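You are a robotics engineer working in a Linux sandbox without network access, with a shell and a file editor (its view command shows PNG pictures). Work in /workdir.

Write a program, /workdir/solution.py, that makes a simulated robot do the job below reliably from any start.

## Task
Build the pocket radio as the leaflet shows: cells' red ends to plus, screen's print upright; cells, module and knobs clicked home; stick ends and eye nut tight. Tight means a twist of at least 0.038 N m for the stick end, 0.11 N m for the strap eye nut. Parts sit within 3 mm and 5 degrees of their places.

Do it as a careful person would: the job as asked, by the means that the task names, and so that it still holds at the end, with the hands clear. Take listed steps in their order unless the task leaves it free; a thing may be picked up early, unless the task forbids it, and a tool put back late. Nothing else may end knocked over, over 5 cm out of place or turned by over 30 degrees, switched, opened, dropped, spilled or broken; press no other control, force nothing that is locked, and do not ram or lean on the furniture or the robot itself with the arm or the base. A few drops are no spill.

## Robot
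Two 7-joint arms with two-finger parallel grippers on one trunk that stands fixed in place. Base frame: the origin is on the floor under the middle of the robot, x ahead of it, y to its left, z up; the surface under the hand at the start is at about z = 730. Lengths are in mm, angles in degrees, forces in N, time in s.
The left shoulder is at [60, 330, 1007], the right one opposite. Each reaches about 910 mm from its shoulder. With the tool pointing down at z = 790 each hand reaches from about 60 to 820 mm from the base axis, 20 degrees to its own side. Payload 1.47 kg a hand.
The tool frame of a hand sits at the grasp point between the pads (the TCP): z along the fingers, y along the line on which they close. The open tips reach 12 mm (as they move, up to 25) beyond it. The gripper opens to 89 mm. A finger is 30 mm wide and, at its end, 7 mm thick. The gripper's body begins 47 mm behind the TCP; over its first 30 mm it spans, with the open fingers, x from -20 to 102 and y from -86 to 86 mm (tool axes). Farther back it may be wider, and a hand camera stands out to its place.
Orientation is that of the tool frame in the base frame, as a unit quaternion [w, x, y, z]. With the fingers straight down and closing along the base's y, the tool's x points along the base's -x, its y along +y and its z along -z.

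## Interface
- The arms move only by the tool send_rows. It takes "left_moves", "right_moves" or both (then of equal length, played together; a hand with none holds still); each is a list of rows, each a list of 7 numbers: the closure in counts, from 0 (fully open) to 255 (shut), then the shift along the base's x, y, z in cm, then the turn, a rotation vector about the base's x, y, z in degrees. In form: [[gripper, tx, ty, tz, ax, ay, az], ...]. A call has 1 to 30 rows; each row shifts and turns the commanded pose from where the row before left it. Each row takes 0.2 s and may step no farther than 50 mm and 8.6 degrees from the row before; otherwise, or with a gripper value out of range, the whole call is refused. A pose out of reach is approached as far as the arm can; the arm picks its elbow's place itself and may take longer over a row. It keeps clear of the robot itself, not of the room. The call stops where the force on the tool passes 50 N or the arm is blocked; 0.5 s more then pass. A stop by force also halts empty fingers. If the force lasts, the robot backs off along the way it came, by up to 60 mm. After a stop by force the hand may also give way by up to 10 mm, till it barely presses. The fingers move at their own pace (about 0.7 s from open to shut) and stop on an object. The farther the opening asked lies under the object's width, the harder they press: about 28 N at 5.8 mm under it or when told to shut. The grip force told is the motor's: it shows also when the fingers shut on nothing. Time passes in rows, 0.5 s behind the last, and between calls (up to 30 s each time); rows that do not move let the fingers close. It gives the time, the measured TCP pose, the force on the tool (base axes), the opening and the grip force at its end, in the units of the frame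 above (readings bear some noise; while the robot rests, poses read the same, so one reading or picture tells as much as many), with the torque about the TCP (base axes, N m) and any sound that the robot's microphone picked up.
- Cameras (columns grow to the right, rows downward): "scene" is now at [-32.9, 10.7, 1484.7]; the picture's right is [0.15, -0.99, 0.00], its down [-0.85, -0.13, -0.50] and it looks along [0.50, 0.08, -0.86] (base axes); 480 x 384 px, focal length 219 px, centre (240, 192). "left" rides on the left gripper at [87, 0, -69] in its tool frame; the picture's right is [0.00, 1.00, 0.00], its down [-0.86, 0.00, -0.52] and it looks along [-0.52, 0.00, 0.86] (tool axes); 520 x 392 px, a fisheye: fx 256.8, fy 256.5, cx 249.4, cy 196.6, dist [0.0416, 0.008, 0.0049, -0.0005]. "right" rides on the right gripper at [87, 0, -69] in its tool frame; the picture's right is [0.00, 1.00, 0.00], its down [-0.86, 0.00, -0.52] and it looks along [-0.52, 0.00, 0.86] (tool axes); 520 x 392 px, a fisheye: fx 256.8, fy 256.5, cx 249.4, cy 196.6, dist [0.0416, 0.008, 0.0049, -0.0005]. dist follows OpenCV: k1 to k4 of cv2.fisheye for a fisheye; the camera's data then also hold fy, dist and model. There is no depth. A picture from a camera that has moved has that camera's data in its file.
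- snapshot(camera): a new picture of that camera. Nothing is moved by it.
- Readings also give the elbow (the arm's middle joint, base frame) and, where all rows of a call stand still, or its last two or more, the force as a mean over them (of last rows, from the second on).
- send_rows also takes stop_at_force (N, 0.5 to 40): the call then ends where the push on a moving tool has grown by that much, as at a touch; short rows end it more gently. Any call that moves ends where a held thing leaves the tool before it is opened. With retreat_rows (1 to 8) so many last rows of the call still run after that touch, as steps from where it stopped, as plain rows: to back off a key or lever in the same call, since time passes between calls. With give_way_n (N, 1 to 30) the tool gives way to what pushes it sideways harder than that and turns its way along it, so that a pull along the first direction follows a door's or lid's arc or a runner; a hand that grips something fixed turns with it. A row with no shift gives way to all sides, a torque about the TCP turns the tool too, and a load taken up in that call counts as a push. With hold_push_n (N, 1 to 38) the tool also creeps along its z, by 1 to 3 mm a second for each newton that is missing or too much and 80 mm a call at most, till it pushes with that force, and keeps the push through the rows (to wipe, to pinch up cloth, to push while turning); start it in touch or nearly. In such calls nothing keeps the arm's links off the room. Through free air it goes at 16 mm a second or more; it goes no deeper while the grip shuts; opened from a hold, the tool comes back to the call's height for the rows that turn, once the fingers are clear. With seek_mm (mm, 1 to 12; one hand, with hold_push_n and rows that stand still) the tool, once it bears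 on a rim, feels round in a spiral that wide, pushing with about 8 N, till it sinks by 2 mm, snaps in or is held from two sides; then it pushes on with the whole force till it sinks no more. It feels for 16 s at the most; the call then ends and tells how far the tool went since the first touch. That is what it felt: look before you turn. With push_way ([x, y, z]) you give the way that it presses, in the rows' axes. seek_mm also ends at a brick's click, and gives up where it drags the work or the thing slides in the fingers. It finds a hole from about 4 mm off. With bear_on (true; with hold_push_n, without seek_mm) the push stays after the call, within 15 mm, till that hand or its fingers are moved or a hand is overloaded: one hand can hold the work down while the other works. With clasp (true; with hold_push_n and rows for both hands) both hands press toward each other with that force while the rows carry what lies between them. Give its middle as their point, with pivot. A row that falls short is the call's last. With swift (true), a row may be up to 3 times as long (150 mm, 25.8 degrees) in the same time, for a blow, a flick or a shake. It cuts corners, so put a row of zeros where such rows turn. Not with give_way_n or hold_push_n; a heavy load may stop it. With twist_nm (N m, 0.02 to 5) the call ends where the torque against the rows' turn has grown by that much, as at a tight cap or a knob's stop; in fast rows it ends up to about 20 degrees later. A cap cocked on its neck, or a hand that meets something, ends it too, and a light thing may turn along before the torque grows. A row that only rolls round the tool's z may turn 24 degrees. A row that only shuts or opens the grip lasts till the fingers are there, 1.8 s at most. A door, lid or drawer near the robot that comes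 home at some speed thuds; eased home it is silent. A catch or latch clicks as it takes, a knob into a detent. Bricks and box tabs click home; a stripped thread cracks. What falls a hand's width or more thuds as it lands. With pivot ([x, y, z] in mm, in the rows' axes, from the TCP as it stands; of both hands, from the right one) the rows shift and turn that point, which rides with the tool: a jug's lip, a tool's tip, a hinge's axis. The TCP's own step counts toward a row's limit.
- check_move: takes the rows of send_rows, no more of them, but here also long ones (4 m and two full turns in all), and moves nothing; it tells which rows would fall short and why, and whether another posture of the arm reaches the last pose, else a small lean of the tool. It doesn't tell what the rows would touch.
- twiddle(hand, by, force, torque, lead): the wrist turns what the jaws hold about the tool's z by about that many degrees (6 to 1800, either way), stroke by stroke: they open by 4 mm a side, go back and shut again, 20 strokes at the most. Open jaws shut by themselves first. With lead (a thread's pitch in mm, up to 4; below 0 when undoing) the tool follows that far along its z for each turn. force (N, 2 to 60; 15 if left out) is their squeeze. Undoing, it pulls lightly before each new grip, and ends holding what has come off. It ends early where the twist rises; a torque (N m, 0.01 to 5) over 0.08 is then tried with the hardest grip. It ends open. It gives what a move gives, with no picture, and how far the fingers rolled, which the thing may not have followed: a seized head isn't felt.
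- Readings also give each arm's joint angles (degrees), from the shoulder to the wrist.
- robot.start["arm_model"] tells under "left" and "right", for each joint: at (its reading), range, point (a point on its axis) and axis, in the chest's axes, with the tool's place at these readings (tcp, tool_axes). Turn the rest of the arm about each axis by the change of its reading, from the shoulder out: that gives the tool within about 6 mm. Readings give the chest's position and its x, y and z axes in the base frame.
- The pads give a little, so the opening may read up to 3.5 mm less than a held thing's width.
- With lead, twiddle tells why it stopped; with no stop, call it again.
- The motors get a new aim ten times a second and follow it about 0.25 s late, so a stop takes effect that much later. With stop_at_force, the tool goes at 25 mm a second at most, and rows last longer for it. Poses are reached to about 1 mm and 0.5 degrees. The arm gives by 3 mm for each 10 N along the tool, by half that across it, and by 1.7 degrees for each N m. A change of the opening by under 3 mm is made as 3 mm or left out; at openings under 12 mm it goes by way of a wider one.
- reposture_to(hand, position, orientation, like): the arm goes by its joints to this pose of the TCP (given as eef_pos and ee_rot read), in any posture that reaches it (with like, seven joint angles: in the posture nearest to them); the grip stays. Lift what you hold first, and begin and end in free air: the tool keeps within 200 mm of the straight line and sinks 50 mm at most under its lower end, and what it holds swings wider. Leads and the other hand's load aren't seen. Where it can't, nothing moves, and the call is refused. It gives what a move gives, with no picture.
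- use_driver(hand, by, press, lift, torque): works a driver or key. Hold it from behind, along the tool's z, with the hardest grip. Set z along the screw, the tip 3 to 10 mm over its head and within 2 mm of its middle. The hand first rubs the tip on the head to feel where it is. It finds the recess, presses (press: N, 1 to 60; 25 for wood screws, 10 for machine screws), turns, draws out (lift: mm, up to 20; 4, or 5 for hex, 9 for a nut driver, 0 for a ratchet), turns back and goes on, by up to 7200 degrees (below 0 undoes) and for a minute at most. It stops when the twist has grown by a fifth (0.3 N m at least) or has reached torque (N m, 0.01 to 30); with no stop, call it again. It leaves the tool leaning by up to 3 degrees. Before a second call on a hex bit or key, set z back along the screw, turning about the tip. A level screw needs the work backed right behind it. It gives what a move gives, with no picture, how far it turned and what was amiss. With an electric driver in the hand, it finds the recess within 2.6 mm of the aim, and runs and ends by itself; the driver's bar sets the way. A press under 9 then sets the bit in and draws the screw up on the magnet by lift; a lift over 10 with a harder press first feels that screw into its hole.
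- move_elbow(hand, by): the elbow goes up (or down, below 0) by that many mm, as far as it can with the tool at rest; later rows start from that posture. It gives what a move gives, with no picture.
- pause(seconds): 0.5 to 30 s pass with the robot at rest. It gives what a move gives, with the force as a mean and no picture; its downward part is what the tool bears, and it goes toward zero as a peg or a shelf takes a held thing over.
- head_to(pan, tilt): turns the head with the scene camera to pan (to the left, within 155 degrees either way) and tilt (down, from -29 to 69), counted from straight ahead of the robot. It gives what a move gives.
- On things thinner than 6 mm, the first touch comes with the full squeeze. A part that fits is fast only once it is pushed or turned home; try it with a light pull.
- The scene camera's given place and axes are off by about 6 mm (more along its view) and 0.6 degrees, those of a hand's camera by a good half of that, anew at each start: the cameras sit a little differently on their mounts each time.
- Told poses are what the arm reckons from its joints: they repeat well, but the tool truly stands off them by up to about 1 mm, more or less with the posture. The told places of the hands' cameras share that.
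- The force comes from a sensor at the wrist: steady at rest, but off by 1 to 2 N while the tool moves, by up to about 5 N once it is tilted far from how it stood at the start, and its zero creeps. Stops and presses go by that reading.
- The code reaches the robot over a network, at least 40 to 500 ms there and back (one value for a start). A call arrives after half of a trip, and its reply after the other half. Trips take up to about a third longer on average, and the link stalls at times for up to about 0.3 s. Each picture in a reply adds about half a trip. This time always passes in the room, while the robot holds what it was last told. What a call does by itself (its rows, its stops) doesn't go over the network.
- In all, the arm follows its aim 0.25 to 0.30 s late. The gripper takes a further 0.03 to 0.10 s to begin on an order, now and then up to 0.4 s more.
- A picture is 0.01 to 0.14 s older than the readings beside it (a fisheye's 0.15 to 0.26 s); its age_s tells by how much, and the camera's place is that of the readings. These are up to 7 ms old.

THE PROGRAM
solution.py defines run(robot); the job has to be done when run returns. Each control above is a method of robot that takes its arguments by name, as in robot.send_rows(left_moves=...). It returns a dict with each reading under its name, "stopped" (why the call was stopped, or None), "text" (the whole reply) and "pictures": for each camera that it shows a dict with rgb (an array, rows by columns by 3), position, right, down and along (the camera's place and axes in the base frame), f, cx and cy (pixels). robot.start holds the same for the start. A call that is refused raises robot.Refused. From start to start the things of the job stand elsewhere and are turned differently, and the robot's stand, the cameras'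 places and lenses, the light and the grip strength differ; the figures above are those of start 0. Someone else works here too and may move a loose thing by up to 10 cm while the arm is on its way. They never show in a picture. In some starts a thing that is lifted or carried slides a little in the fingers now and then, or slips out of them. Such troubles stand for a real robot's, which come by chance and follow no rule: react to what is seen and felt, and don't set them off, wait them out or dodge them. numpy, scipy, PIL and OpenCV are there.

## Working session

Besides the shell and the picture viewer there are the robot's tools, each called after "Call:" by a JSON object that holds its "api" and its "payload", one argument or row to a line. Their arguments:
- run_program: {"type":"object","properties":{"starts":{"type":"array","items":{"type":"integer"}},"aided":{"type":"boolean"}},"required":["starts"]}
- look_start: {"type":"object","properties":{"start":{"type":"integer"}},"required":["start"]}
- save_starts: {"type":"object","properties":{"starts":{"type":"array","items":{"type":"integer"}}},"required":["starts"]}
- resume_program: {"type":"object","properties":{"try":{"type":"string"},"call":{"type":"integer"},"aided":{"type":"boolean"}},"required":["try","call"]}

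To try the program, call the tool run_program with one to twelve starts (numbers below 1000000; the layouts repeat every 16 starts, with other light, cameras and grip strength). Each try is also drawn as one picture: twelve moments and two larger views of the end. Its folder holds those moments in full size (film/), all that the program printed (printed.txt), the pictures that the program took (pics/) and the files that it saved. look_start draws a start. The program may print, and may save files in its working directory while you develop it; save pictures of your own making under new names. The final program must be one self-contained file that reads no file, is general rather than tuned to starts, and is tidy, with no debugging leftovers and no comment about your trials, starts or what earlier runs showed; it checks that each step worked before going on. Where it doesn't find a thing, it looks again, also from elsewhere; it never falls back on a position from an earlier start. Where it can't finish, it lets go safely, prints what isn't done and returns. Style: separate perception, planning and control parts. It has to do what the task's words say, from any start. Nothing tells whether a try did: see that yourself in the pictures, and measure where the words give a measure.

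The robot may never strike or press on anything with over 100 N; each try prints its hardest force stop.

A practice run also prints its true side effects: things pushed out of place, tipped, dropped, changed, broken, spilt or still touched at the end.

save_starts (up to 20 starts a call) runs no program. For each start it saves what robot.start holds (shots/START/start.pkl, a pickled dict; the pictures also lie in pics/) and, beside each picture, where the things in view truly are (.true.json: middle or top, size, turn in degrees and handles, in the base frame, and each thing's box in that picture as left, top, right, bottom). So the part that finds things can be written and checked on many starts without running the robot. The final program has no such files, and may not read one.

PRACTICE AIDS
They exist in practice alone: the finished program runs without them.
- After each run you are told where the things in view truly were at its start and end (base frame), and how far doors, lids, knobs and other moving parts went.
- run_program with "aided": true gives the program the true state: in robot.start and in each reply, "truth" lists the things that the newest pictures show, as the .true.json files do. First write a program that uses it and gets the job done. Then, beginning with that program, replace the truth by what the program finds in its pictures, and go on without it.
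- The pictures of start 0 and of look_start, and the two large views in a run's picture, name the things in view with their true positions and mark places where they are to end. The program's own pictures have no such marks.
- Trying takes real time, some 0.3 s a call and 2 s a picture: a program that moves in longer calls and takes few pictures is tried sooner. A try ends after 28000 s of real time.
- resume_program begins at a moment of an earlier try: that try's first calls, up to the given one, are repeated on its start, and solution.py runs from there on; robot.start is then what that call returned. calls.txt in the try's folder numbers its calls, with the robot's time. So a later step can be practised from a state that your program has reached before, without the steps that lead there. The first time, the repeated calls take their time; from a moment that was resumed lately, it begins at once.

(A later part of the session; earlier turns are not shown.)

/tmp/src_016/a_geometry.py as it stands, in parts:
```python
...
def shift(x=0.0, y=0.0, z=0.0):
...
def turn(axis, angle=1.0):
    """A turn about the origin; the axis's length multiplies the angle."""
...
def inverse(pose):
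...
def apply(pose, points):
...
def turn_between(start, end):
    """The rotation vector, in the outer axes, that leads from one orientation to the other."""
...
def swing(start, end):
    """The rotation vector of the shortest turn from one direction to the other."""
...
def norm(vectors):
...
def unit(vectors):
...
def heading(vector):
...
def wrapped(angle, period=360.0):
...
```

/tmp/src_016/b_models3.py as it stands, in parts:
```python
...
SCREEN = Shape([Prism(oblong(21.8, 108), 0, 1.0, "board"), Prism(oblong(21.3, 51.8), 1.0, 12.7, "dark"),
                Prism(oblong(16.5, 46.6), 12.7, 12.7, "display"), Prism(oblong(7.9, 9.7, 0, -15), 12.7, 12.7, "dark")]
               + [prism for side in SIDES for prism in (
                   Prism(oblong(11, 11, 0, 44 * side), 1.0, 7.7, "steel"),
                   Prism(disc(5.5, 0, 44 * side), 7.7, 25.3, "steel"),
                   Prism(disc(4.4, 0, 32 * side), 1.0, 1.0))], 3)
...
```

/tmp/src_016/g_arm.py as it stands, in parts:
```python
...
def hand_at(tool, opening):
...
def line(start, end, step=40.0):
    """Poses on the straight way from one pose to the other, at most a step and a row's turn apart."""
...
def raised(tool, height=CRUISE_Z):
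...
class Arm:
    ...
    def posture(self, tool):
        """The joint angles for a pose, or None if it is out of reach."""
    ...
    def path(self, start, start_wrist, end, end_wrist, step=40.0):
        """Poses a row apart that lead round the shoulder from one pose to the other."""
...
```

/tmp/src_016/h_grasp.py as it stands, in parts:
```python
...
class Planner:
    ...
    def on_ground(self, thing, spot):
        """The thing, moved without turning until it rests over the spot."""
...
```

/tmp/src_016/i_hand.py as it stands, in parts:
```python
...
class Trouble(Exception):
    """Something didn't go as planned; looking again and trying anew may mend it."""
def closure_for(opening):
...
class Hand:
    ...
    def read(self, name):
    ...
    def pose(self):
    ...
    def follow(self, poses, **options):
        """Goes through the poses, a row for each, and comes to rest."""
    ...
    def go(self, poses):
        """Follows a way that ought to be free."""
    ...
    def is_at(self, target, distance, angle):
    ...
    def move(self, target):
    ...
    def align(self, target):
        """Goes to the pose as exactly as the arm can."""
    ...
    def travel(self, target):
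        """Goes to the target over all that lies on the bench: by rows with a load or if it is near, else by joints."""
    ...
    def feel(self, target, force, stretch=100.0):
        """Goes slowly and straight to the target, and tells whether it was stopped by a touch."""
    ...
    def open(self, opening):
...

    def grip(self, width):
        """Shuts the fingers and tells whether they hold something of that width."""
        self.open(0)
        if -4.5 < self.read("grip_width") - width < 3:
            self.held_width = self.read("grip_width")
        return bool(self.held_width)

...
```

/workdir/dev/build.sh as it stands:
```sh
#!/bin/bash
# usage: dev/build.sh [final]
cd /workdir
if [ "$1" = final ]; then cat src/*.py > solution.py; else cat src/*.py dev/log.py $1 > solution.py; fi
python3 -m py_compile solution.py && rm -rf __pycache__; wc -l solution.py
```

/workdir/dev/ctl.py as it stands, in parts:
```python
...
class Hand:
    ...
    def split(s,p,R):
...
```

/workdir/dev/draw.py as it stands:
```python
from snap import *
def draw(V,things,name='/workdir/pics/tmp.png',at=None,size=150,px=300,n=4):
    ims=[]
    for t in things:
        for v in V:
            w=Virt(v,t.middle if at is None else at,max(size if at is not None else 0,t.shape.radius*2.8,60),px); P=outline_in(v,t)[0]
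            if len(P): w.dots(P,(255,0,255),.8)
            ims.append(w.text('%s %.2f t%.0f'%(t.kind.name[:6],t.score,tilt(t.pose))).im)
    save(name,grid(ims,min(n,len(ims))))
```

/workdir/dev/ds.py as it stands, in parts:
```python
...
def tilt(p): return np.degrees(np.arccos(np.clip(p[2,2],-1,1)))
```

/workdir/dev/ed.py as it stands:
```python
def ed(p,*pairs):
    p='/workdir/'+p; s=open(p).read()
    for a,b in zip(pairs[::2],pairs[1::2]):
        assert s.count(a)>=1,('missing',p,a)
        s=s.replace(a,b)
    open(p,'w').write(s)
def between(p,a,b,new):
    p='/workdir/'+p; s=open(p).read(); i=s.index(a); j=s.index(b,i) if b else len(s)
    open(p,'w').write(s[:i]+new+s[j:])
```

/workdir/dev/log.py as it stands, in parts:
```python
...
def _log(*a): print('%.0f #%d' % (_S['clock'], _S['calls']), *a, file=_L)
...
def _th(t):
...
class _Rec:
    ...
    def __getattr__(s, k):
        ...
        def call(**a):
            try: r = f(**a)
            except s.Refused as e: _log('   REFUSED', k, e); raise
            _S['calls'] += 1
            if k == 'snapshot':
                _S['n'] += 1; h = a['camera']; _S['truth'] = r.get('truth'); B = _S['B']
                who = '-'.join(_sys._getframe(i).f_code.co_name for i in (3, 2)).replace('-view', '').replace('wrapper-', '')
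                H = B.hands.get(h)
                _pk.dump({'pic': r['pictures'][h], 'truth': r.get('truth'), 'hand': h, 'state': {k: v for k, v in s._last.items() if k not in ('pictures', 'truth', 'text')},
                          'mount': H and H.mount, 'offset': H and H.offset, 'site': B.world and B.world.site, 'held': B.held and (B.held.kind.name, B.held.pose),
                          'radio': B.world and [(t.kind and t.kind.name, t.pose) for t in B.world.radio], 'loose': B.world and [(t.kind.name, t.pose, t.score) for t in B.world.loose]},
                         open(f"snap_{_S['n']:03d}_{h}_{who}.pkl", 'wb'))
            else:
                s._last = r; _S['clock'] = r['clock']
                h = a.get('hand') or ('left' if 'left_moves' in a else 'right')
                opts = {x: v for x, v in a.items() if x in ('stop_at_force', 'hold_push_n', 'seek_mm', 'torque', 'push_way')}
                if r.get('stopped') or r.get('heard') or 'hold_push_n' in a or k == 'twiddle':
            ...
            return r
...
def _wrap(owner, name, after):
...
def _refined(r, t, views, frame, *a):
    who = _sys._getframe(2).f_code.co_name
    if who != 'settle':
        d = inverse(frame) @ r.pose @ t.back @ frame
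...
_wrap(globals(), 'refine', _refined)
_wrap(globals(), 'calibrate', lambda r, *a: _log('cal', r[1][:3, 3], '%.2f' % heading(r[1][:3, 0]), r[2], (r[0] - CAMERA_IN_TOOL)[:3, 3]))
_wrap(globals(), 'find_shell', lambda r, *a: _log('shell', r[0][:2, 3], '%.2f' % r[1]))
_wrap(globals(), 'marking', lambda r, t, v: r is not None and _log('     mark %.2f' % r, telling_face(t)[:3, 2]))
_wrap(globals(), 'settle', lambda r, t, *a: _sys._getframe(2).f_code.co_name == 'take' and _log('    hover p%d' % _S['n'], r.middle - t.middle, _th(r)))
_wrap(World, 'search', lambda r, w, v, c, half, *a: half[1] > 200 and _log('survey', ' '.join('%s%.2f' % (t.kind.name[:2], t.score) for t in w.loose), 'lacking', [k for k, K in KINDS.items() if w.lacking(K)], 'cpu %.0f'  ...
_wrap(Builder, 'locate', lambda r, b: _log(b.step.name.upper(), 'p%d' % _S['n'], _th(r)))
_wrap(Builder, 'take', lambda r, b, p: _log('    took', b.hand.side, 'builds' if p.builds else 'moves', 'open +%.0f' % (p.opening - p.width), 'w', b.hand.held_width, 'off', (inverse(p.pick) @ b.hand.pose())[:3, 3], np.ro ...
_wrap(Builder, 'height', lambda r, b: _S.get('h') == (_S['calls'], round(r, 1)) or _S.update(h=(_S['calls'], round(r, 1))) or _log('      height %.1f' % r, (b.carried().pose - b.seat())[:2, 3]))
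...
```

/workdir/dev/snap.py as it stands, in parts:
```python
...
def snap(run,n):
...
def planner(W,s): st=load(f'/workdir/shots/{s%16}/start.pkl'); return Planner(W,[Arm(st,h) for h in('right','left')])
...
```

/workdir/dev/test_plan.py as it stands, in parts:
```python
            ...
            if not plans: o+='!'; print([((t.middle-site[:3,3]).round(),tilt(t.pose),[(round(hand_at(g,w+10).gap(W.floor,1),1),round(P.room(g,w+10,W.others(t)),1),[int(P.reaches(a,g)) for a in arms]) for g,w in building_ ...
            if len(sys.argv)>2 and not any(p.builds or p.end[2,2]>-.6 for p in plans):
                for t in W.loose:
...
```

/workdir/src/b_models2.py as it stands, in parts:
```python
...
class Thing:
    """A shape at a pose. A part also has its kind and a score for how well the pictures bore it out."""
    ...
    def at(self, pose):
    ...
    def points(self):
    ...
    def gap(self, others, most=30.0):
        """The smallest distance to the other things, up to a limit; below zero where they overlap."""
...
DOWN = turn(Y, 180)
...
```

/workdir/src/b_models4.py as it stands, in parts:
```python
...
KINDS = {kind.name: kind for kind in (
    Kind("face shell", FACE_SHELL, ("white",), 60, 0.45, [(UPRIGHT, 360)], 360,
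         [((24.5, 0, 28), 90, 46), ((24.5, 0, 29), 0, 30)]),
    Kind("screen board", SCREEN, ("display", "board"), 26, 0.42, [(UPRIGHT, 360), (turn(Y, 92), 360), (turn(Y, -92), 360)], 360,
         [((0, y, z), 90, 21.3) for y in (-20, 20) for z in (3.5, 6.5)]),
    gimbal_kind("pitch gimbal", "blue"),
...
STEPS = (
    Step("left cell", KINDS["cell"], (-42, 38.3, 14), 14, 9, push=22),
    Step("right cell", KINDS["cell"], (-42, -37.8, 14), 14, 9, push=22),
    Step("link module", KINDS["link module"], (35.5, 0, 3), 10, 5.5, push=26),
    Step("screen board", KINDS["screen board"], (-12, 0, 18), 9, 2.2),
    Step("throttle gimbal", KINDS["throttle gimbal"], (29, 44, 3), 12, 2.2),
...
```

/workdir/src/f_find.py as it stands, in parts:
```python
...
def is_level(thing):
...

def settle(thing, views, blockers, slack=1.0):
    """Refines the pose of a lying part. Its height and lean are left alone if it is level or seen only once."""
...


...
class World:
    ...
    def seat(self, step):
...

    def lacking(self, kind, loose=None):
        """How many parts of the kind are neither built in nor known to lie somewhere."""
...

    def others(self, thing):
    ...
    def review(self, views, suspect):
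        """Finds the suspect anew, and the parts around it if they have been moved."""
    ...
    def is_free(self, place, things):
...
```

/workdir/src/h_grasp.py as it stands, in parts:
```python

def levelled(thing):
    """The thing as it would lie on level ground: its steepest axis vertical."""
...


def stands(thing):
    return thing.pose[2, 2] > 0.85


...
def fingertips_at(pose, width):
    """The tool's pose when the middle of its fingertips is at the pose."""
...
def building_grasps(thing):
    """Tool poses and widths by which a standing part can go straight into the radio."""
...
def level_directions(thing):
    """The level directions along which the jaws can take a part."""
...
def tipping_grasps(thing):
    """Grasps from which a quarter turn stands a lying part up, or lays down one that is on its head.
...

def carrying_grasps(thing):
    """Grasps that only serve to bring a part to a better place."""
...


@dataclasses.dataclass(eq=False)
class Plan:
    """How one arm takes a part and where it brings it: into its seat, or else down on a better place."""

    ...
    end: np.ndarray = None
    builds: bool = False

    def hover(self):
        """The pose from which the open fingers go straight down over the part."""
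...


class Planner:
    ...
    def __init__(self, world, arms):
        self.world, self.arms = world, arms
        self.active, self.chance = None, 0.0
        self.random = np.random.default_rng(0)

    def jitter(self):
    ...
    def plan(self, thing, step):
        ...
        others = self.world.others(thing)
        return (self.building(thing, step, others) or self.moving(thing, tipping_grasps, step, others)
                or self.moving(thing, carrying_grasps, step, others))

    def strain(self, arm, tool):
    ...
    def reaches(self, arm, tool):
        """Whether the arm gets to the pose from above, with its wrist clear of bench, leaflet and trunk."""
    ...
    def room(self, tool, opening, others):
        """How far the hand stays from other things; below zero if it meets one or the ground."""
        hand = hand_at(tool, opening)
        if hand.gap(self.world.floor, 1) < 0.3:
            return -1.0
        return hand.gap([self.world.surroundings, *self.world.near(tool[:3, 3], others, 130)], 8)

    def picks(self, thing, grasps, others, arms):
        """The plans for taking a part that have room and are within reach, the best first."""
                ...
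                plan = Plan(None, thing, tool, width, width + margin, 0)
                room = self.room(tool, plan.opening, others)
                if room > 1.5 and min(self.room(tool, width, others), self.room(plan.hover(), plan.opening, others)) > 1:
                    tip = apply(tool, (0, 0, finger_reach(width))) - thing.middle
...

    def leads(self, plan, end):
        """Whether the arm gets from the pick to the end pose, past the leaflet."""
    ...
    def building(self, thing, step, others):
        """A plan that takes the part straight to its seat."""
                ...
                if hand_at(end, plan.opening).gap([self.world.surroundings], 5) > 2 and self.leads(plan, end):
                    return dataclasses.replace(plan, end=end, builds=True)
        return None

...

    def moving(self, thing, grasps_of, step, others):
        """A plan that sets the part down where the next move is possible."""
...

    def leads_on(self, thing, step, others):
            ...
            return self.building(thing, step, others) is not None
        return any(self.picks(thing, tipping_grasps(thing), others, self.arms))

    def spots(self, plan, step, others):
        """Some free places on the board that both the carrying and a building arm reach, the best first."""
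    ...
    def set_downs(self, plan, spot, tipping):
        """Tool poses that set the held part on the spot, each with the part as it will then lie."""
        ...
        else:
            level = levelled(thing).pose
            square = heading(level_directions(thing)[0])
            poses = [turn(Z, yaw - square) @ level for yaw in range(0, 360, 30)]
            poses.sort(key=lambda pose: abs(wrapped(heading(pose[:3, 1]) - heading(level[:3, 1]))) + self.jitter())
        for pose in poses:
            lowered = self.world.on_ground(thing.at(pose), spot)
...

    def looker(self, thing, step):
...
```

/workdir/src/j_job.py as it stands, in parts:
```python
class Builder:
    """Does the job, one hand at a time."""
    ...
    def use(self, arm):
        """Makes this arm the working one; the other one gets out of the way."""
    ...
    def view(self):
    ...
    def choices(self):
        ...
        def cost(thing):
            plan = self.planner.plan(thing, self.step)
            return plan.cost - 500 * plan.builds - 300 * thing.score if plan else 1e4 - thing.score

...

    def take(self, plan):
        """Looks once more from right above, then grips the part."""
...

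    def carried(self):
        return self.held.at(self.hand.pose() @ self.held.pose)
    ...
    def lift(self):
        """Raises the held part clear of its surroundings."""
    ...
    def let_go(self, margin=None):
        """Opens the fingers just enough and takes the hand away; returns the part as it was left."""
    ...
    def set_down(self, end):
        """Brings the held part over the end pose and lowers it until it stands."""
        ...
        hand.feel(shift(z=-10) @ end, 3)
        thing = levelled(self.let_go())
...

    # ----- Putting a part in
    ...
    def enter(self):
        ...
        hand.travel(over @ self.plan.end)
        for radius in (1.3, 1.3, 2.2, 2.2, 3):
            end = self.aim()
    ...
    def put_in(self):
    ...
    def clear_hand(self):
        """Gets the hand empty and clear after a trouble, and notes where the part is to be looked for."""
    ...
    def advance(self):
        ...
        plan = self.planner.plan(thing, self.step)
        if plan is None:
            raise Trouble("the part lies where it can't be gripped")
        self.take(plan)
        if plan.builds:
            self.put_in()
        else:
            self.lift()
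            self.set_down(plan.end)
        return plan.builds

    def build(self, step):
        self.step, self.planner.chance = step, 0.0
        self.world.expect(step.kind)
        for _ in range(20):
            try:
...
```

```bash
cd /workdir && python3 - <<'E'
import sys; sys.path.insert(0,'dev')
from ed import *
f='src/h_grasp.py'
between(f,'def carrying_grasps(','@dataclasses','''def closed_on(thing, tips):
    """The grasp with the jaws centred on what lies between the fingertips; None if they miss its widest place."""
    x, y, z = apply(inverse(tips), thing.points()).T
    beside = np.abs(x) < 14
    between = y[beside & (z < -3)]
    if len(between) < 4 or not np.ptp(y[beside]) - 0.6 < np.ptp(between) < 70:
        return None
    return fingertips_at(tips @ shift(y=between.min() + np.ptp(between) / 2), np.ptp(between)), np.ptp(between)


def grasps_from_above(thing, yaws, leans):
    low, high = np.percentile(apply(thing.pose, thing.shape.solids[0].corners)[:, 2], (0, 100))
    heights, grasps = {max(height, low + 2) for height in (low, high - 12, high - 7)}, []
    for way in level_directions(thing):
        most = np.clip(np.ptp(thing.points() @ way) / 2, 12, 24)
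        for yaw, lean, offset, height in itertools.product(yaws, leans, (0, -0.6, 0.6, -1, 1), heights):
            tips = shift(*thing.middle[:2], height + abs(lean) / 6) @ turn(Z, heading(way) + yaw) @ shift(most * offset)
            grasps.append(closed_on(thing, tips @ DOWN @ turn(Y, lean)))
    return [grasp for grasp in grasps if grasp]


def carrying_grasps(thing):
    """Grasps that only serve to bring a part to a better place."""
    level = levelled(thing)
    return building_grasps(thing) + [(thing.pose @ level.back @ tool, width)
                                     for tool, width in grasps_from_above(level, [0], [0])]


def awkward_grasps(thing):
    """More carrying grasps, for a part that lies hemmed in or far away."""
    return grasps_from_above(thing, (0, -15, 15), (0, -15, 15))


def toppling_starts(thing):
    """Tool poses from which the back of a finger pushes the screen board from its side onto its bottom."""
    if stands(thing) or thing.shape is not SCREEN:
        return []
    tips = shift(*thing.middle[:2], thing.points()[:, 2].max() - 4) @ turn(Z, heading(thing.pose[:3, 2])) @ shift(17)
    return [(fingertips_at(tips @ turn(Z, yaw) @ DOWN, 0), 0) for yaw in (90, -90)]


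''')
ed(f,'''    """How one arm takes a part and where it brings it: into its seat, or else down on a better place."""''',
'''    """How one arm gets at a part, and to what purpose: to "build" it in, to "move" it or to "topple" it."""''',
'''    builds: bool = False
''','''    purpose: str = "move"
''',
'''        self.active, self.chance = None, 0.0
''','''        self.active, self.chance, self.failed = None, 0.0, []
''',
'''        return (self.building(thing, step, others) or self.moving(thing, tipping_grasps, step, others)
                or self.moving(thing, carrying_grasps, step, others))
''','''        moves = (self.moving(thing, grasps, step, others) for grasps in (tipping_grasps, carrying_grasps, awkward_grasps))
        return self.building(thing, step, others) or self.toppling(thing, others) or next(filter(None, moves), None)

    def has_failed(self, plan):
        """Whether the fingers have already been put to the same places in vain."""
        offsets = [inverse(plan.pick) @ other.pick for other in self.failed if plan.opening > other.opening - 5]
        return any(norm(offset[:3, 3]) < 3 and np.abs(np.diag(offset)).min() > 0.98 for offset in offsets)
''',
'''        hand = hand_at(tool, opening)
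        if hand.gap(self.world.floor, 1) < 0.3:
            return -1.0
        return hand.gap(''','''        if hand_at(shift(z=1.5) @ tool, opening).gap(self.world.floor, 2) < 1.8:
            return -1.0
        return hand_at(tool, opening).gap(''',
'''                room = self.room(tool, plan.opening, others)
''','''                room = -1 if self.has_failed(plan) else self.room(tool, plan.opening, others)
''',
'end=end, builds=True)','end=end, purpose="build")',
'''    def moving(self''','''    def toppled(self, thing):
        """The part as it lies once it is pushed over."""
        up = thing.pose[:3, 2]
        return self.world.on_ground(thing.at(turn(swing(up, Z)) @ thing.pose), thing.middle - 23 * up)

    def toppling(self, thing, others):
        """A plan that pushes the part over, if there is level room for it to fall."""
        for plan in self.picks(thing, toppling_starts(thing), others, self.arms):
            end, landed = shift(*3 * Z - 22 * unit(thing.pose[:3, 2] * (1, 1, 0))) @ plan.pick, self.toppled(thing)
            if (self.room(end, plan.opening, others) > 2 and landed.gap([self.world.jig, *others], 5) > 3
                    and landed.middle[2] < thing.middle[2] + 4 and abs(thing.pose[2, 2]) < 0.3):
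                return dataclasses.replace(plan, end=end, purpose="topple")
        return None

    def moving(self''',
'''        return any(self.picks(thing, tipping_grasps(thing), others, self.arms))''',
'''        return any(self.picks(thing, tipping_grasps(thing), others, self.arms)) or bool(self.toppling(thing, others))''')
ed('src/i_hand.py','''    def grip(self, width):
        """Shuts the fingers and tells whether they hold something of that width."""
        self.open(0)
        if -4.5 < self.read("grip_width") - width < 3:''','''    def grip(self, least, most):
        """Shuts the fingers and tells whether they hold something of such a width."""
        self.open(0)
        if least < self.read("grip_width") < most:''')
f='src/j_job.py'
between(f,'    def take(self','    def carried(','''    def approach(self, plan):
        """Looks once more from right above, then lowers the open fingers to the part; returns the pose aimed at."""
        self.use(plan.arm)
        hand = self.hand
        hand.travel(plan.hover())
        hand.open(plan.opening)
        fit = settle(plan.thing, [self.view()], self.world.others(plan.thing), 2.0)
        if fit.score < plan.thing.kind.sure - 0.12 or norm(fit.middle - plan.thing.middle) > 5:
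            raise Trouble("the part is no longer in its place")
        pick = shift(*(fit.middle - plan.thing.middle) * (1, 1, 0)) @ plan.pick
        hand.move(pick @ inverse(plan.pick) @ plan.hover())
        if not hand.feel(pick, 4):
            hand.align(pick)
        elif hand.is_at(pick, 3, 3):
            hand.move(hand.pose() @ shift(z=-1.5))
        else:
            self.planner.failed.append(plan)
            raise Trouble("the fingers met something beside the part")
        return pick

    def take(self, plan):
        world, pick, hand = self.world, self.approach(plan), self.hand
        if not hand.grip(plan.width - 4.5 if plan.purpose == "build" else 0.75 * plan.width - 1.5, plan.width + 3):
            self.planner.failed.append(plan)
            if hand.read("grip_width") < 0.5 * plan.width:
                world.loose.remove(plan.thing)
                world.ghosts.append(plan.thing)
            raise Trouble(f"the fingers closed to {hand.read('grip_width')} mm instead of {plan.width:.0f}")
        x, _, z = (inverse(hand.pose()) @ pick)[:3, 3]
        self.plan, self.held = plan, plan.thing.at(shift(x, 0, z) @ inverse(plan.pick) @ plan.thing.pose)
        world.loose.remove(plan.thing)

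    def topple(self, plan):
        pick, hand = self.approach(plan), self.hand
        hand.feel(pick @ inverse(plan.pick) @ plan.end, 6)
        hand.move(raised(hand.pose()))
        self.world.loose.remove(plan.thing)
        self.world.loose.append(self.planner.toppled(plan.thing))

''')
ed(f,'500 * plan.builds','500 * (plan.purpose == "build")',
'''        if plan is None:
            raise Trouble("the part lies where it can't be gripped")
        self.take(plan)
        if plan.builds:
            self.put_in()
        else:
            self.lift()
            self.set_down(plan.end)
        return plan.builds
''','''        if plan is None:
            self.planner.failed = []
            raise Trouble("the part lies where it can't be gripped")
        if plan.purpose == "topple":
            self.topple(plan)
            return False
        self.take(plan)
        if plan.purpose == "move":
            self.lift()
            self.set_down(plan.end)
            return False
        self.put_in()
        return True
''','self.step, self.planner.chance = step, 0.0','self.step, self.planner.chance, self.planner.failed = step, 0.0, []',
'for _ in range(20):','for _ in range(25):','(1.3, 1.3, 2.2, 2.2, 3)','(1.5, 2.2, 2.2, 2.6, 3)')
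ed('dev/log.py',"'builds' if p.builds else 'moves'","p.purpose","if who != 'settle':","if who not in ('settle', 'fit_in_hand', '<listcomp>'):",
"co_name == 'take'","co_name == 'approach'",
"_wrap(globals(), 'calibrate'","_wrap(globals(), 'fit_in_hand', lambda r, t, v: _log('     in_hand p%d' % _S['n'], r.middle - t.middle, _th(r)))\n_wrap(Builder, 'topple', lambda r, b, p: _log('    toppled'))\n_wrap(globals(), 'calibrate'")
ed('dev/test_plan.py','p.builds','(p.purpose=="build")')
E
cat > /tmp/t.py <<'E'
import sys; sys.path.insert(0,'/workdir/dev')
from snap import *
import time
def show(p): return p and (p.purpose,p.arm.side,p.pick[:3,3].round(),round(p.width,1),round(p.opening-p.width),p.end[:3,3].round(),round(tilt(p.pick)))
for run,n,k,st in (('016_start37',65,'eye nut',7),('016_start37',67,'eye nut',7),('016_start37',73,'eye nut',7),('016_start43',0,'eye nut',7),('016_start45',0,'eye nut',7),('016_start36',0,'stick end',11)):
    if not n:
        L=open(f'/workdir/runs/{run}/log.txt').read().split('\n'); i=[i for i,l in enumerate(L) if "can't be gripped" in l][0]; n=int(L[i-1].split(' p')[1].split()[0])+1; print(L[i-1])
    v=snap(run,n); W=world(v); P=planner(W,int(run[-2:])); t=[t for t in W.loose if t.kind.name==k][0]; t0=time.time()
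    print(run,t.middle.round(),W.site[:2,3].round(),show(P.plan(t,STEPS[st])),'%.0fs'%(time.time()-t0))
V=[snap('016_start40',n) for n in (41,42)]; W=world(V[-1]); K=KINDS['screen board']; W.wanted=K; W.strayed=True
W.review(V,[t for t in W.loose if t.kind is K][0]); t=[t for t in W.loose if t.kind is K][0]; P=planner(W,40); print(t.middle,show(P.plan(t,STEPS[3])),show(P.moving(t,carrying_grasps,STEPS[3],W.others(t))))
V=[snap('016_start41',n) for n in (132,133)]; W=world(V[-1]); K=KINDS['face shell']; W.wanted=K; W.strayed=True
W.review(V,[t for t in W.loose if t.kind is K][0]); t=[t for t in W.loose if t.kind is K][0]; P=planner(W,41); print(t.middle,show(P.plan(t,STEPS[6])))
E
OMP_NUM_THREADS=1 python3 /tmp/t.py
```

```text
016_start37 [299. 303. 737.] [493.  26.] None 0s
016_start37 [300. 303. 737.] [493.  26.] None 0s
016_start37 [300. 303. 738.] [493.  26.] None 0s
491 #330 EYE NUT p69 eye nut [283.1 274.3 737.2] y-71 t116 sc0.80 | err [0.1 0.3 0.2] y-163.0 t114
016_start43 [283. 274. 737.] [493. -25.] ('move', 'left', array([282., 275., 762.]), np.float64(16.4), 14, array([432., 265., 771.]), 154) 0s
981 #601 EYE NUT p157 eye nut [ 542.8 -278.3  748.2] y91 t94 sc0.65 | err [ 0.8 -1.3 -0.8] y-174.0 t89
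016_start45 [ 543. -278.  748.] [643. -25.] ('move', 'right', array([ 538., -277.,  770.]), np.float64(23.8), 14, array([ 556., -285.,  768.]), 135) 0s
1080 #518 RIGHT STICK END p97 stick end [353.9 342.7 739.3] y53 t68 sc0.63 | err [ 3.9 -3.3  3.3] y-43.0 t90
016_start36 [354. 343. 739.] [543.  25.] None 3s
[ 482.48 -230.1   751.75] ('topple', 'right', array([ 467., -237.,  785.]), 0, 14, array([ 487., -228.,  788.]), 180) ('move', 'right', array([ 487., -228.,  769.]), np.float64(12.7), 14, array([ 483., -232.,  768.]), 175)
[623.37 -56.71 781.43] ('build', 'right', array([635., -44., 818.]), 46, 14, array([667., -25., 800.]), 168)
```

```bash
cd /workdir && cat > /tmp/t2.py <<'E'
import sys; sys.path.insert(0,'/workdir/dev')
from snap import *
v=snap('016_start37',65); W=world(v); P=planner(W,37); t=[t for t in W.loose if t.kind.name=='eye nut'][0]; o=W.others(t)
print(t.pose.round(2))
for fam in (tipping_grasps,carrying_grasps,awkward_grasps):
    G=fam(t); R=[P.room(g,w+7,o) for g,w in G]; ok=[(g,w) for (g,w),r in zip(G,R) if r>1.5]
    print(fam.__name__,len(G),len(ok),[sum(P.reaches(a,g) for g,w in ok) for a in P.arms], np.sort([hand_at(g,w+7).gap(W.floor,5) for g,w in G])[-6:])
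E
OMP_NUM_THREADS=1 python3 /tmp/t2.py
```

```text
[[  0.99  -0.01   0.17 297.46]
 [  0.15  -0.44  -0.89 313.79]
 [  0.08   0.9   -0.43 742.1 ]
 [  0.     0.     0.     1.  ]]
tipping_grasps 2 0 [0, 0] [-9.54 -9.43]
carrying_grasps 40 0 [0, 0] [-7.61 -7.61 -7.33 -7.33 -5.8  -5.8 ]
awkward_grasps 86 0 [0, 0] [-3.41 -3.41 -3.31 -3.31 -3.31 -3.31]
```

```bash
cd /workdir && python3 - <<'E'
import sys; sys.path.insert(0,'dev')
from ed import *
between('src/h_grasp.py','def closed_on(','def grasps_from_above','''def closed_on(thing, tips):
    """The grasp with the jaws centred on what lies between the fingertips; None if they stay over its widest place."""
    points = thing.points()
    x, y, z = apply(inverse(tips), points).T
    beside = np.abs(x) < 14
    held, holdable = y[beside & (z < -3)], y[beside & (points[:, 2] > points[:, 2].min() + 5.5)]
    if min(len(held), len(holdable)) < 4 or not np.ptp(holdable) - 0.6 < np.ptp(held) < 70:
        return None
    low, high = np.percentile(y[beside & (z < 0)], (0, 100))
    return fingertips_at(tips @ shift(y=(low + high) / 2), high - low), high - low


''')
E
OMP_NUM_THREADS=1 python3 /tmp/t2.py | tail -3; OMP_NUM_THREADS=1 python3 /tmp/t.py | head -3; (OMP_NUM_THREADS=1 python3 dev/test_survey.py 0 > /tmp/s0; OMP_NUM_THREADS=1 python3 dev/test_plan.py 0 > /tmp/p0) & OMP_NUM_THREADS=1 python3 dev/test_survey.py 1 > /tmp/s1; OMP_NUM_THREADS=1 python3 dev/test_plan.py 1 >/tmp/p1; wait; cat /tmp/s0 /tmp/s1 /tmp/p0 /tmp/p1 | cut -c1-200
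```

```text
tipping_grasps 2 0 [0, 0] [-9.54 -9.43]
carrying_grasps 40 0 [0, 0] [-7.61 -7.61 -7.33 -7.33 -5.8  -5.8 ]
awkward_grasps 148 2 [0, np.int64(1)] [-0.28 -0.28  1.53  1.53  2.67  2.67]
016_start37 [299. 303. 737.] [493.  26.] None 1s
016_start37 [300. 303. 737.] [493.  26.] None 2s
016_start37 [300. 303. 738.] [493.  26.] None 1s
0 t 7 ce.88 ce.80 ey.68 fa.90 kn.89 kn.88 li.73 pi.82 sc.74 st.67 th.80 ['stick end']
2 eye nut sc 0.52 e 7 [  -1. -245.   12.]
2 t 9 ce.87 ce.86 ey.52 fa.92 kn.92 kn.91 li.78 pi.88 sc.83 st.70 st.65 th.71 []
4 t 8 ce.90 ce.84 ey.64 fa.94 kn.92 kn.92 li.81 pi.88 sc.63 st.76 st.75 th.79 []
6 t 8 ce.86 ce.84 fa.87 kn.90 kn.85 li.85 pi.76 sc.83 st.69 st.64 th.75 ['eye nut']
8 t 8 ce.86 ce.86 fa.89 kn.88 kn.86 li.76 pi.84 sc.78 st.72 st.57 th.68 ['eye nut']
10 t 9 ce.89 ce.88 fa.92 kn.91 kn.87 li.74 pi.85 sc.82 st.80 st.74 th.76 ['eye nut']
12 t 9 ce.89 ce.83 ey.68 fa.94 kn.91 kn.84 li.84 pi.87 sc.78 st.78 st.71 th.82 []
14 knob sc 0.55 e 186 [ 21. 130.   8.]
14 t 12 ce.85 ce.82 fa.80 kn.55 kn.53 li.71 pi.74 sc.67 st.63 th.67 ['eye nut', 'stick end']
1 t 7 ce.83 ce.82 ey.63 fa.89 kn.91 kn.90 li.79 pi.86 sc.81 st.76 st.56 th.82 []
3 t 7 ce.87 ce.76 ey.69 fa.92 kn.91 kn.89 li.75 pi.85 sc.79 st.76 st.65 th.79 []
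5 t 9 ce.87 ce.85 fa.87 kn.72 kn.67 li.74 pi.83 sc.80 st.70 st.64 th.74 ['eye nut']
7 eye nut sc 0.55 e 9 [-180. -177.   12.]
7 t 11 ce.89 ce.86 ey.55 fa.91 kn.90 kn.88 li.80 pi.85 sc.75 st.77 st.63 th.77 []
9 t 10 ce.74 ce.72 ey.57 fa.83 kn.73 kn.70 li.71 pi.69 sc.74 st.61 st.59 th.64 []
11 t 8 ce.86 ce.85 ey.70 fa.90 kn.88 kn.73 li.78 pi.82 sc.76 st.77 st.76 th.80 []
13 t 10 ce.90 ce.81 ey.56 fa.83 kn.91 kn.87 li.83 pi.84 sc.70 st.74 st.70 th.83 []
15 t 7 ce.84 ce.79 fa.86 kn.85 kn.82 li.78 pi.83 sc.60 st.66 st.65 th.83 ['eye nut']
0 L L R R R R L ltL L R rsrtR ltL t 2
2 L L R R R R L rsrtR R L ltL rsrtR t 3
4 L L L R R R L ltL R R lsltL ltL t 2
6 L L7 rt7R R R R L lsltL L rsR lsltL rtR t 4
8 L L R R R R L rtR R R ltL ltL t 2
10 L L R R R R L rtR R L lsltL ltL t 2
12 L lsL R R R R L rsrtR R L rtR rtR t 2
14 L L7 R R R R L ltL L R lsltL ltR t 2
1 L L L R R R L lsltL L R rtR lsltL t 3
3 L lsL R R R R L ltL L R rtR ltL t 2
5 L L L R R L L lsltL R R rtR ltL t 2
7 L L L R R R L rtR R R lsltL ltL t 3
9 L lsL R R R R L rtR R L rsrtR ltR t 3
[(array([-210.,  298.,   -2.]), np.float64(114.0), [])] [492.64 -24.46]
11 L L R R R L L ! L R lsltL ltL t 5
13 L L10 R R10 R R L rtR R lsL ltL ltR t 3
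15 L R R R R R L ltL R lsL ltL ltR t 3
```

```bash
cd /workdir && cat > /tmp/t2.py <<'E'
import sys; sys.path.insert(0,'/workdir/dev')
from snap import *
for run,n,s in (('016_start37',65,37),('016_start43',70,43)):
  v=snap(run,n); W=world(v); P=planner(W,s); t=[t for t in W.loose if t.kind.name=='eye nut'][0]; o=W.others(t); step=STEPS[7]
  for fam in (tipping_grasps,carrying_grasps,awkward_grasps):
    G=fam(t); pl=list(itertools.islice(P.picks(t,G,o,P.arms),4)); print(fam.__name__,len(G),len(pl))
    for p in pl:
        r=[]
        for spot in P.spots(p,step,o)[:3]:
            for end,landed in P.set_downs(p,spot,fam is tipping_grasps):
                a=landed.gap([W.jig,*o],9)>8; b=a and P.room(end,p.opening,o)>4; c=b and P.leads(p,end); d=c and P.leads_on(landed,step,o); r.append(int(a)+int(b)+int(c)+int(d))
        print('  ',p.arm.side,round(p.width,1),p.pick[:3,2].round(2),''.join(map(str,r)))
E
OMP_NUM_THREADS=1 python3 /tmp/t2.py
```

```text
tipping_grasps 2 0
carrying_grasps 40 0
awkward_grasps 148 1
   left 25.6 [-0.  0. -1.] 111111111111111111111111111111111111
tipping_grasps 2 0
carrying_grasps 40 4
   left 16.4 [-0.12  0.43 -0.9 ] 444444444444444444444444444444444444
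   left 16.4 [-0.12  0.43 -0.9 ] 444444444444444444444444444444444444
   left 16.4 [-0.12  0.43 -0.9 ] 444444444444444444444444444444444444
   left 16.4 [-0.12  0.43 -0.9 ] 444444444444444444444444444444444444
awkward_grasps 154 4
   left 25.6 [-0. -0. -1.] 111111111111111111111111111111111111
   left 25.6 [-0. -0. -1.] 111111111111111111111111111111111111
   left 25.6 [ 0.  0. -1.] 111111111111111111111111111111111111
   left 25.6 [-0. -0. -1.] 111111111111111111111111111111111111
```

```bash
cd /workdir && python3 - <<'E'
import sys; sys.path.insert(0,'dev')
from ed import *
f='src/h_grasp.py'
ed(f,'''def toppling_starts(''','''def skewed_grasps(thing):
    """Carrying grasps in which the closing jaws turn the part a good deal."""
    return grasps_from_above(thing, (-30, 30, 45), (0, -15, 15))


def toppling_starts(''',
'''        moves = (self.moving(thing, grasps, step, others) for grasps in (tipping_grasps, carrying_grasps, awkward_grasps))
''','''        moves = (self.moving(thing, grasps_of, step, others)
                 for grasps_of in (tipping_grasps, carrying_grasps, awkward_grasps, skewed_grasps))
''',
'''            level = levelled(thing).pose
            square = heading(level_directions(thing)[0])
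            poses = [turn(Z, yaw - square) @ level for yaw in range(0, 360, 30)]
            poses.sort(key=lambda pose: abs(wrapped(heading(pose[:3, 1]) - heading(level[:3, 1]))) + self.jitter())
''','''            square = heading(level_directions(thing)[0])
            yaws = sorted(np.arange(0, 360, 30) - square, key=lambda yaw: abs(wrapped(yaw)) + self.jitter())
            attitudes = [levelled(thing).pose] + [thing.pose] * (not is_level(thing))
            poses = [turn(Z, yaw) @ attitude for attitude in attitudes for yaw in yaws]
''',
'''            yield lowered.pose @ inverse(held), self.world.on_ground(levelled(lowered), spot)
''','''            yield lowered.pose @ inverse(held), self.world.dropped(lowered)
''')
ed('src/f_find.py','''    def lacking(''','''    def dropped(self, thing):
        """The thing as it will lie once it is let go."""
        return self.on_ground(levelled(thing), thing.middle)

    def lacking(''')
s=open('src/h_grasp.py').read(); i=s.index('def levelled('); j=s.index('def stands(')
open('src/h_grasp.py','w').write(s[:i]+s[j:])
ed('src/f_find.py','def settle(',s[i:j]+'def settle(')
ed('src/j_job.py','''        thing = levelled(self.let_go())
        self.world.loose.append(self.world.on_ground(thing, thing.middle))
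''','''        self.world.loose.append(self.world.dropped(self.let_go()))
''','self.world.on_ground(thing, thing.middle))','self.world.dropped(thing))')
E
cat > dev/test_edge.py <<'E'
import sys; sys.path.insert(0,'/workdir/dev')
from snap import *
import time
v=snap('016_start37',65); rng=np.random.default_rng(int(sys.argv[1]))
for k,st,rests in (('eye nut',7,(1,3)),('knob',8,(0,1)),('stick end',10,(0,)),('cell',0,(0,)),('link module',2,(0,1)),('screen board',3,(0,1))):
  out=''; t0=time.time()
  for i in range(8):
    W=world(v); W.loose=[]; P=planner(W,37); K=KINDS[k]
    if st<7: W.radio=W.radio[:1]
    t=Thing(K.shape,turn(Z,rng.uniform(0,360))@K.rests[rng.choice(rests)][0],K); side=i%2
    c=apply(W.site,(-300,rng.uniform(120,300)*rng.choice((-1,1)),0) if side else (rng.uniform(-100,60),400*rng.choice((-1,1)),0)); t=W.on_ground(t,c); L=apply(inverse(W.site),t.points())
    d=(-185.3-L[:,0].max(),0,0) if side else (0,np.sign(c[1])*(320.3-np.abs(L[:,1]).min()),0); t=t.at(shift(*d)@t.pose); W.loose=[t]
    p=P.plan(t,STEPS[st]); out+=' '+(p.purpose[0]+('%.0f'%p.width) if p else '!%s'%t.middle[:2].round())
  print(k,out,'%.0fs'%(time.time()-t0))
E
OMP_NUM_THREADS=1 python3 dev/test_edge.py 0 & OMP_NUM_THREADS=1 python3 dev/test_edge.py 1 >/tmp/e1; wait; cat /tmp/e1;  OMP_NUM_THREADS=1 python3 /tmp/t.py | head -3
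```

```text
eye nut  m17 m16 m16 m18 m17 m25 m19 m25 7s
knob  m20 m15 m17 m12 m12 m14 m14 m16 5s
stick end  m19 m18 m19 m13 m13 m19 m19 m19 4s
cell  b18 m18 b18 b18 b18 m65 m65 b18 1s
link module  b24 m23 m23 b24 b24 m23 b24 b24 0s
screen board  b21 m13 m13 m13 ![ 536. -308.] b21 t0 b21 1s
eye nut  m26 m19 m18 m16 m18 m18 m16 m25 5s
knob  m16 m12 m16 m16 m12 m15 m14 m16 3s
stick end  m21 m19 m13 m21 m21 m13 m13 m19 4s
cell  m65 m65 b18 b18 m18 b18 m65 b18 1s
link module  m23 m23 m23 m23 b24 b24 m23 b24 1s
screen board  m13 b21 m13 t0 t0 b21 m13 b21 1s
016_start37 [299. 303. 737.] [493.  26.] ('move', 'left', array([288., 306., 757.]), np.float64(25.6), 14, array([427., 310., 768.]), 180) 1s
016_start37 [300. 303. 737.] [493.  26.] ('move', 'left', array([288., 305., 758.]), np.float64(25.6), 14, array([427., 310., 768.]), 180) 1s
016_start37 [300. 303. 738.] [493.  26.] ('move', 'left', array([288., 305., 759.]), np.float64(25.5), 14, array([427., 310., 768.]), 180) 1s
```

```bash
cd /workdir && cat > dev/drop.py <<'E'


# ---- development only: lets each part fall once, to practise the recovery
_enter = Builder.enter
_rng = np.random.default_rng(); _done = set(); _SKIP = ()
def _drop_enter(b):
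    if b.step.name in _done or b.step.name in _SKIP: return _enter(b)
    _done.add(b.step.name); h = b.hand
    start, target = h.pose(), raised(b.plan.end)
    over = h.arm.path(raised(start), h.read("joint angles")[6], target, h.arm.posture(target)[6])
    mode = _rng.random() < 0.5
    k = len(over) - 1 if mode else int(_rng.integers(1, max(len(over) - 2, 2)))
    poses = line(start, over[0])[:-1] + over[:k + 1]
    if mode:
        poses += line(over[-1], shift(*_rng.uniform(-35, 35, 2)) @ over[-1])[1:]
    else:
        poses += over[k + 1:k + 2]
    _log('DROP', b.step.name, 'over radio' if mode else 'on the way', poses[-1][:3, 3])
    rows = np.array([[255., *(e - s)[:3, 3] / 10, *turn_between(s, e)] for s, e in zip(poses, [*poses[1:], poses[-1]])])
    rows[-(1 if mode else 3):, 0] = closure_for(b.plan.width + 8)
    for i in range(0, len(rows), 30): h.call(h.robot.send_rows, **{h.side + '_moves': rows[i:i + 30].tolist()})
    h.follow([h.pose()] * 3)
    raise Trouble('injected drop not noticed')
Builder.enter = _drop_enter
_build = Builder.build
def _skip_build(b, step):
    _S['tries'] = 0
    try: _build(b, step)
    except (Trouble, KeyError):
        _log('SKIPPED', step.name); b.clear_hand()
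        b.world.loose = [t for t in b.world.loose if t.kind is not step.kind or t.score > .6 and b.world.is_free(t.middle, b.world.radio)]
        b.world.radio.append(Thing(step.kind.shape, b.world.seat(step), step.kind))
Builder.build = _skip_build
_advance = Builder.advance
def _lim_advance(b):
    _S['tries'] += 1
    if _S['tries'] > 10: raise KeyError
    return _advance(b)
Builder.advance = _lim_advance
E
sed -i "s/_sys._getframe(i).f_code.co_name for i in (3, 2)/_sys._getframe(i).f_code.co_name for i in (4, 3)/; s/_wrap(Builder, 'locate', lambda r, b: _log(b.step.name.upper(), 'p%d' % _S\['n'\], _th(r)))/_wrap(Builder, 'locate', lambda r, b: _log(b.step.name.upper(), 'p%d' % _S['n'], _th(r)))\n_bb = Builder.build\nBuilder.build = lambda b, s: _log('== step', s.name) or _bb(b, s)/" dev/log.py; dev/build.sh dev/drop.py
```

```text
2113 solution.py
```

Call:
{"api": "run_program", "payload": {
  "starts": [48,49],
  "aided": true
}}

```text
start 48: the program did not end by itself; ended at 6017 s after 1876 calls; force stops 1, the hardest at 50 N; side effects: none; picture: runs/017_start48/film.png
truly, at the start (base frame, mm): screen board middle [458.0, -280.0, 754.0], turned 98.0 degrees; throttle gimbal middle [339.0, -176.0, 765.0], turned 37.0 degrees; pitch gimbal middle [514.0, -119.0, 765.0], turned -16.0 degrees; radio face shell middle [438.0, 327.0, 760.0], turned 75.0 degrees; lithium cell middle [285.0, 190.0, 750.0], turned -115.0 degrees; lithium cell middle [270.0, 264.0, 750.0], turned 158.0 degrees; link module middle [437.0, -137.0, 754.0], turned -14.0 degrees; stick end middle [319.0, 385.0, 736.0], turned -107.0 degrees; trim knob middle [271.0, 117.0, 747.0], turned 38.0 degrees; stick end middle [273.0, 16.0, 747.0], turned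 111.0 degrees; trim knob middle [275.0, -168.0, 747.0], turned 173.0 degrees; strap eye nut middle [327.0, 114.0, 749.0], turned -104.0 degrees; radio back shell middle [443.0, 25.0, 768.0], turned -90.0 degrees; radio building board middle [408.0, 25.0, 739.0], turned -90.0 degrees; radio leaflet middle [730.0, -17.0, 863.0], turned -96.0 degrees; scrap tray middle [638.0, 340.0, 742.0], turned -90.0 degrees
truly, at the end (base frame, mm): screen board middle [458.0, -280.0, 754.0], turned 98.0 degrees; throttle gimbal middle [339.0, -176.0, 765.0], turned 37.0 degrees; pitch gimbal middle [514.0, -119.0, 765.0], turned -16.0 degrees; radio face shell middle [446.0, 311.0, 760.0], turned 67.0 degrees; lithium cell middle [414.0, 54.0, 753.0], turned 136.0 degrees; lithium cell middle [274.0, 259.0, 750.0], turned 159.0 degrees; link module middle [400.0, -18.0, 761.0], turned 162.0 degrees; stick end middle [319.0, 385.0, 736.0], turned -107.0 degrees; trim knob middle [271.0, 117.0, 747.0], turned 38.0 degrees; stick end middle [273.0, 16.0, 747.0], turned 111.0 degrees; trim knob middle [275.0, -168.0, 747.0], turned 173.0 degrees; strap eye nut middle [415.0, 7.0, 756.0], turned 135.0 degrees; radio building board middle [408.0, 25.0, 739.0], turned -90.0 degrees; radio back shell middle [443.0, 25.0, 768.0], turned -90.0 degrees; radio leaflet middle [730.0, -17.0, 863.0], turned -96.0 degrees; scrap tray middle [638.0, 340.0, 742.0], turned -90.0 degrees

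link module: the arm didn't get all the way (it fell short).
link module: the arm didn't get all the way (it fell short).
link module: the part isn't where it was expected.
link module: the part wasn't found.
link module: the part wasn't found.
screen board: the part lies where it can't be gripped.
screen board: the part lies where it can't be gripped.
screen board: the part lies where it can't be gripped.
screen board: the part lies where it can't be gripped.
screen board: the part lies where it can't be gripped.
screen board: the part lies where it can't be gripped.
screen board: the part lies where it can't be gripped.
screen board: the part lies where it can't be gripped.
screen board: the part lies where it can't be gripped.
screen board: the part lies where it can't be gripped.
throttle gimbal: the part lies where it can't be gripped.
throttle gimbal: the part lies where it can't be gripped.
throttle gimbal: the part lies where it can't be gripped.
throttle gimbal: the part lies where it can't be gripped.
throttle gimbal: the part lies where it can't be gripped.
throttle gimbal: the part lies where it can't be gripped.
throttle gimbal: the part lies where it can't be gripped.
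throttle gimbal: the part lies where it can't be gripped.
throttle gimbal: the part lies where it can't be gripped.
throttle gimbal: the part lies where it can't be gripped.
pitch gimbal: the part lies where it can't be gripped.
pitch gimbal: the part lies where it can't be gripped.
pitch gimbal: the part lies where it can't be gripped.
pitch gimbal: the part lies where it can't be gripped.
pitch gimbal: the part lies where it can't be gripped.
pitch gimbal: the part lies where it can't be gripped.
pitch gimbal: the part lies where it can't be gripped.
pitch gimbal: the part lies where it can't be gripped.
pitch gimbal: the part lies where it can't be gripped.
pitch gimbal: the part lies where it can't be gripped.
face shell: the part slipped out of the fingers.
face shell: the part didn't go into its seat.
face shell: the part didn't go into its seat.
face shell: the part didn't go into its seat.
face shell: the part didn't go into its seat.
face shell: the part didn't go into its seat.
face shell: the part didn't go into its seat.
face shell: the part didn't go into its seat.
face shell: the part didn't go into its seat.
face shell: the part didn't go into its seat.
eye nut: the part slipped out of the fingers.
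eye nut: the part couldn't be turned (the grip shut on nothing).

start 49: the program ran to its end; ended at 3905 s after 1904 calls; force stops 0; side effects: none; picture: runs/017_start49/film.png
truly, at the start (base frame, mm): screen board middle [443.0, -262.0, 757.0], turned 42.0 degrees; throttle gimbal middle [556.0, -327.0, 754.0], turned 87.0 degrees; pitch gimbal middle [536.0, -106.0, 765.0], turned -17.0 degrees; radio face shell middle [504.0, 352.0, 759.0], turned -149.0 degrees; lithium cell middle [270.0, 387.0, 739.0], turned 56.0 degrees; lithium cell middle [390.0, 38.0, 750.0], turned 76.0 degrees; link module middle [450.0, 184.0, 754.0], turned 155.0 degrees; stick end middle [283.0, 183.0, 736.0], turned 57.0 degrees; trim knob middle [323.0, -65.0, 747.0], turned -51.0 degrees; stick end middle [329.0, -155.0, 747.0], turned -18.0 degrees; trim knob middle [393.0, 136.0, 747.0], turned -95.0 degrees; strap eye nut middle [394.0, 101.0, 749.0], turned 157.0 degrees; radio back shell middle [493.0, 25.0, 768.0], turned -90.0 degrees; radio building board middle [458.0, 25.0, 739.0], turned -90.0 degrees; scrap tray middle [688.0, 340.0, 742.0], turned -90.0 degrees
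truly, at the end (base frame, mm): screen board middle [561.0, -229.0, 751.0], turned 1.0 degrees; throttle gimbal middle [522.0, 70.0, 768.0], turned -180.0 degrees; pitch gimbal middle [522.0, -19.0, 768.0], turned -90.0 degrees; radio face shell middle [493.0, 26.0, 768.0], turned -90.0 degrees; lithium cell middle [451.0, -12.0, 755.0], turned -90.0 degrees; stick end middle [510.0, 126.0, 747.0], turned -86.0 degrees; trim knob middle [369.0, -50.0, 747.0], turned -65.0 degrees; stick end middle [516.0, 156.0, 747.0], turned 147.0 degrees; trim knob middle [405.0, 127.0, 747.0], turned -81.0 degrees; strap eye nut middle [502.0, 25.0, 799.0], turned 3.0 degrees
left cell: the part slipped out of the fingers.
right cell: the part slipped out of the fingers.
right cell: the part didn't click home.
link module: the part slipped out of the fingers.
screen board: the part slipped out of the fingers.
throttle gimbal: the part slipped out of the fingers.
pitch gimbal: the part slipped out of the fingers.
face shell: the part slipped out of the fingers.
eye nut: the part slipped out of the fingers.
left knob: the part slipped out of the fingers.
left knob: the part didn't click home.
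left knob: the part didn't click home.
left knob: the part didn't click home.
left knob: the part didn't click home.
left knob: the part didn't click home.
left knob: the part didn't click home.
left knob: the part didn't click home.
left knob: the part didn't click home.
left knob: the part didn't click home.
right knob: the part slipped out of the fingers.
right knob: the part didn't click home.
right knob: the part didn't click home.
right knob: the part didn't click home.
right knob: the part didn't click home.
right knob: the part didn't click home.
right knob: the part didn't click home.
right knob: the part didn't click home.
right knob: the part didn't click home.
right knob: the part didn't click home.
left stick end: the part slipped out of the fingers.
left stick end: the part couldn't be turned (the grip shut on nothing).
left stick end: the part couldn't be turned (the grip shut on nothing).
left stick end: the fingers met something beside the part.
left stick end: the fingers met something beside the part.
right stick end: the part lies where it can't be gripped.
right stick end: the part lies where it can't be gripped.
right stick end: the part lies where it can't be gripped.
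right stick end: the part lies where it can't be gripped.
right stick end: the part lies where it can't be gripped.
right stick end: the part lies where it can't be gripped.
right stick end: the part lies where it can't be gripped.
right stick end: the part lies where it can't be gripped.
right stick end: the part lies where it can't be gripped.
right stick end: the part lies where it can't be gripped.
The radio is built.
```

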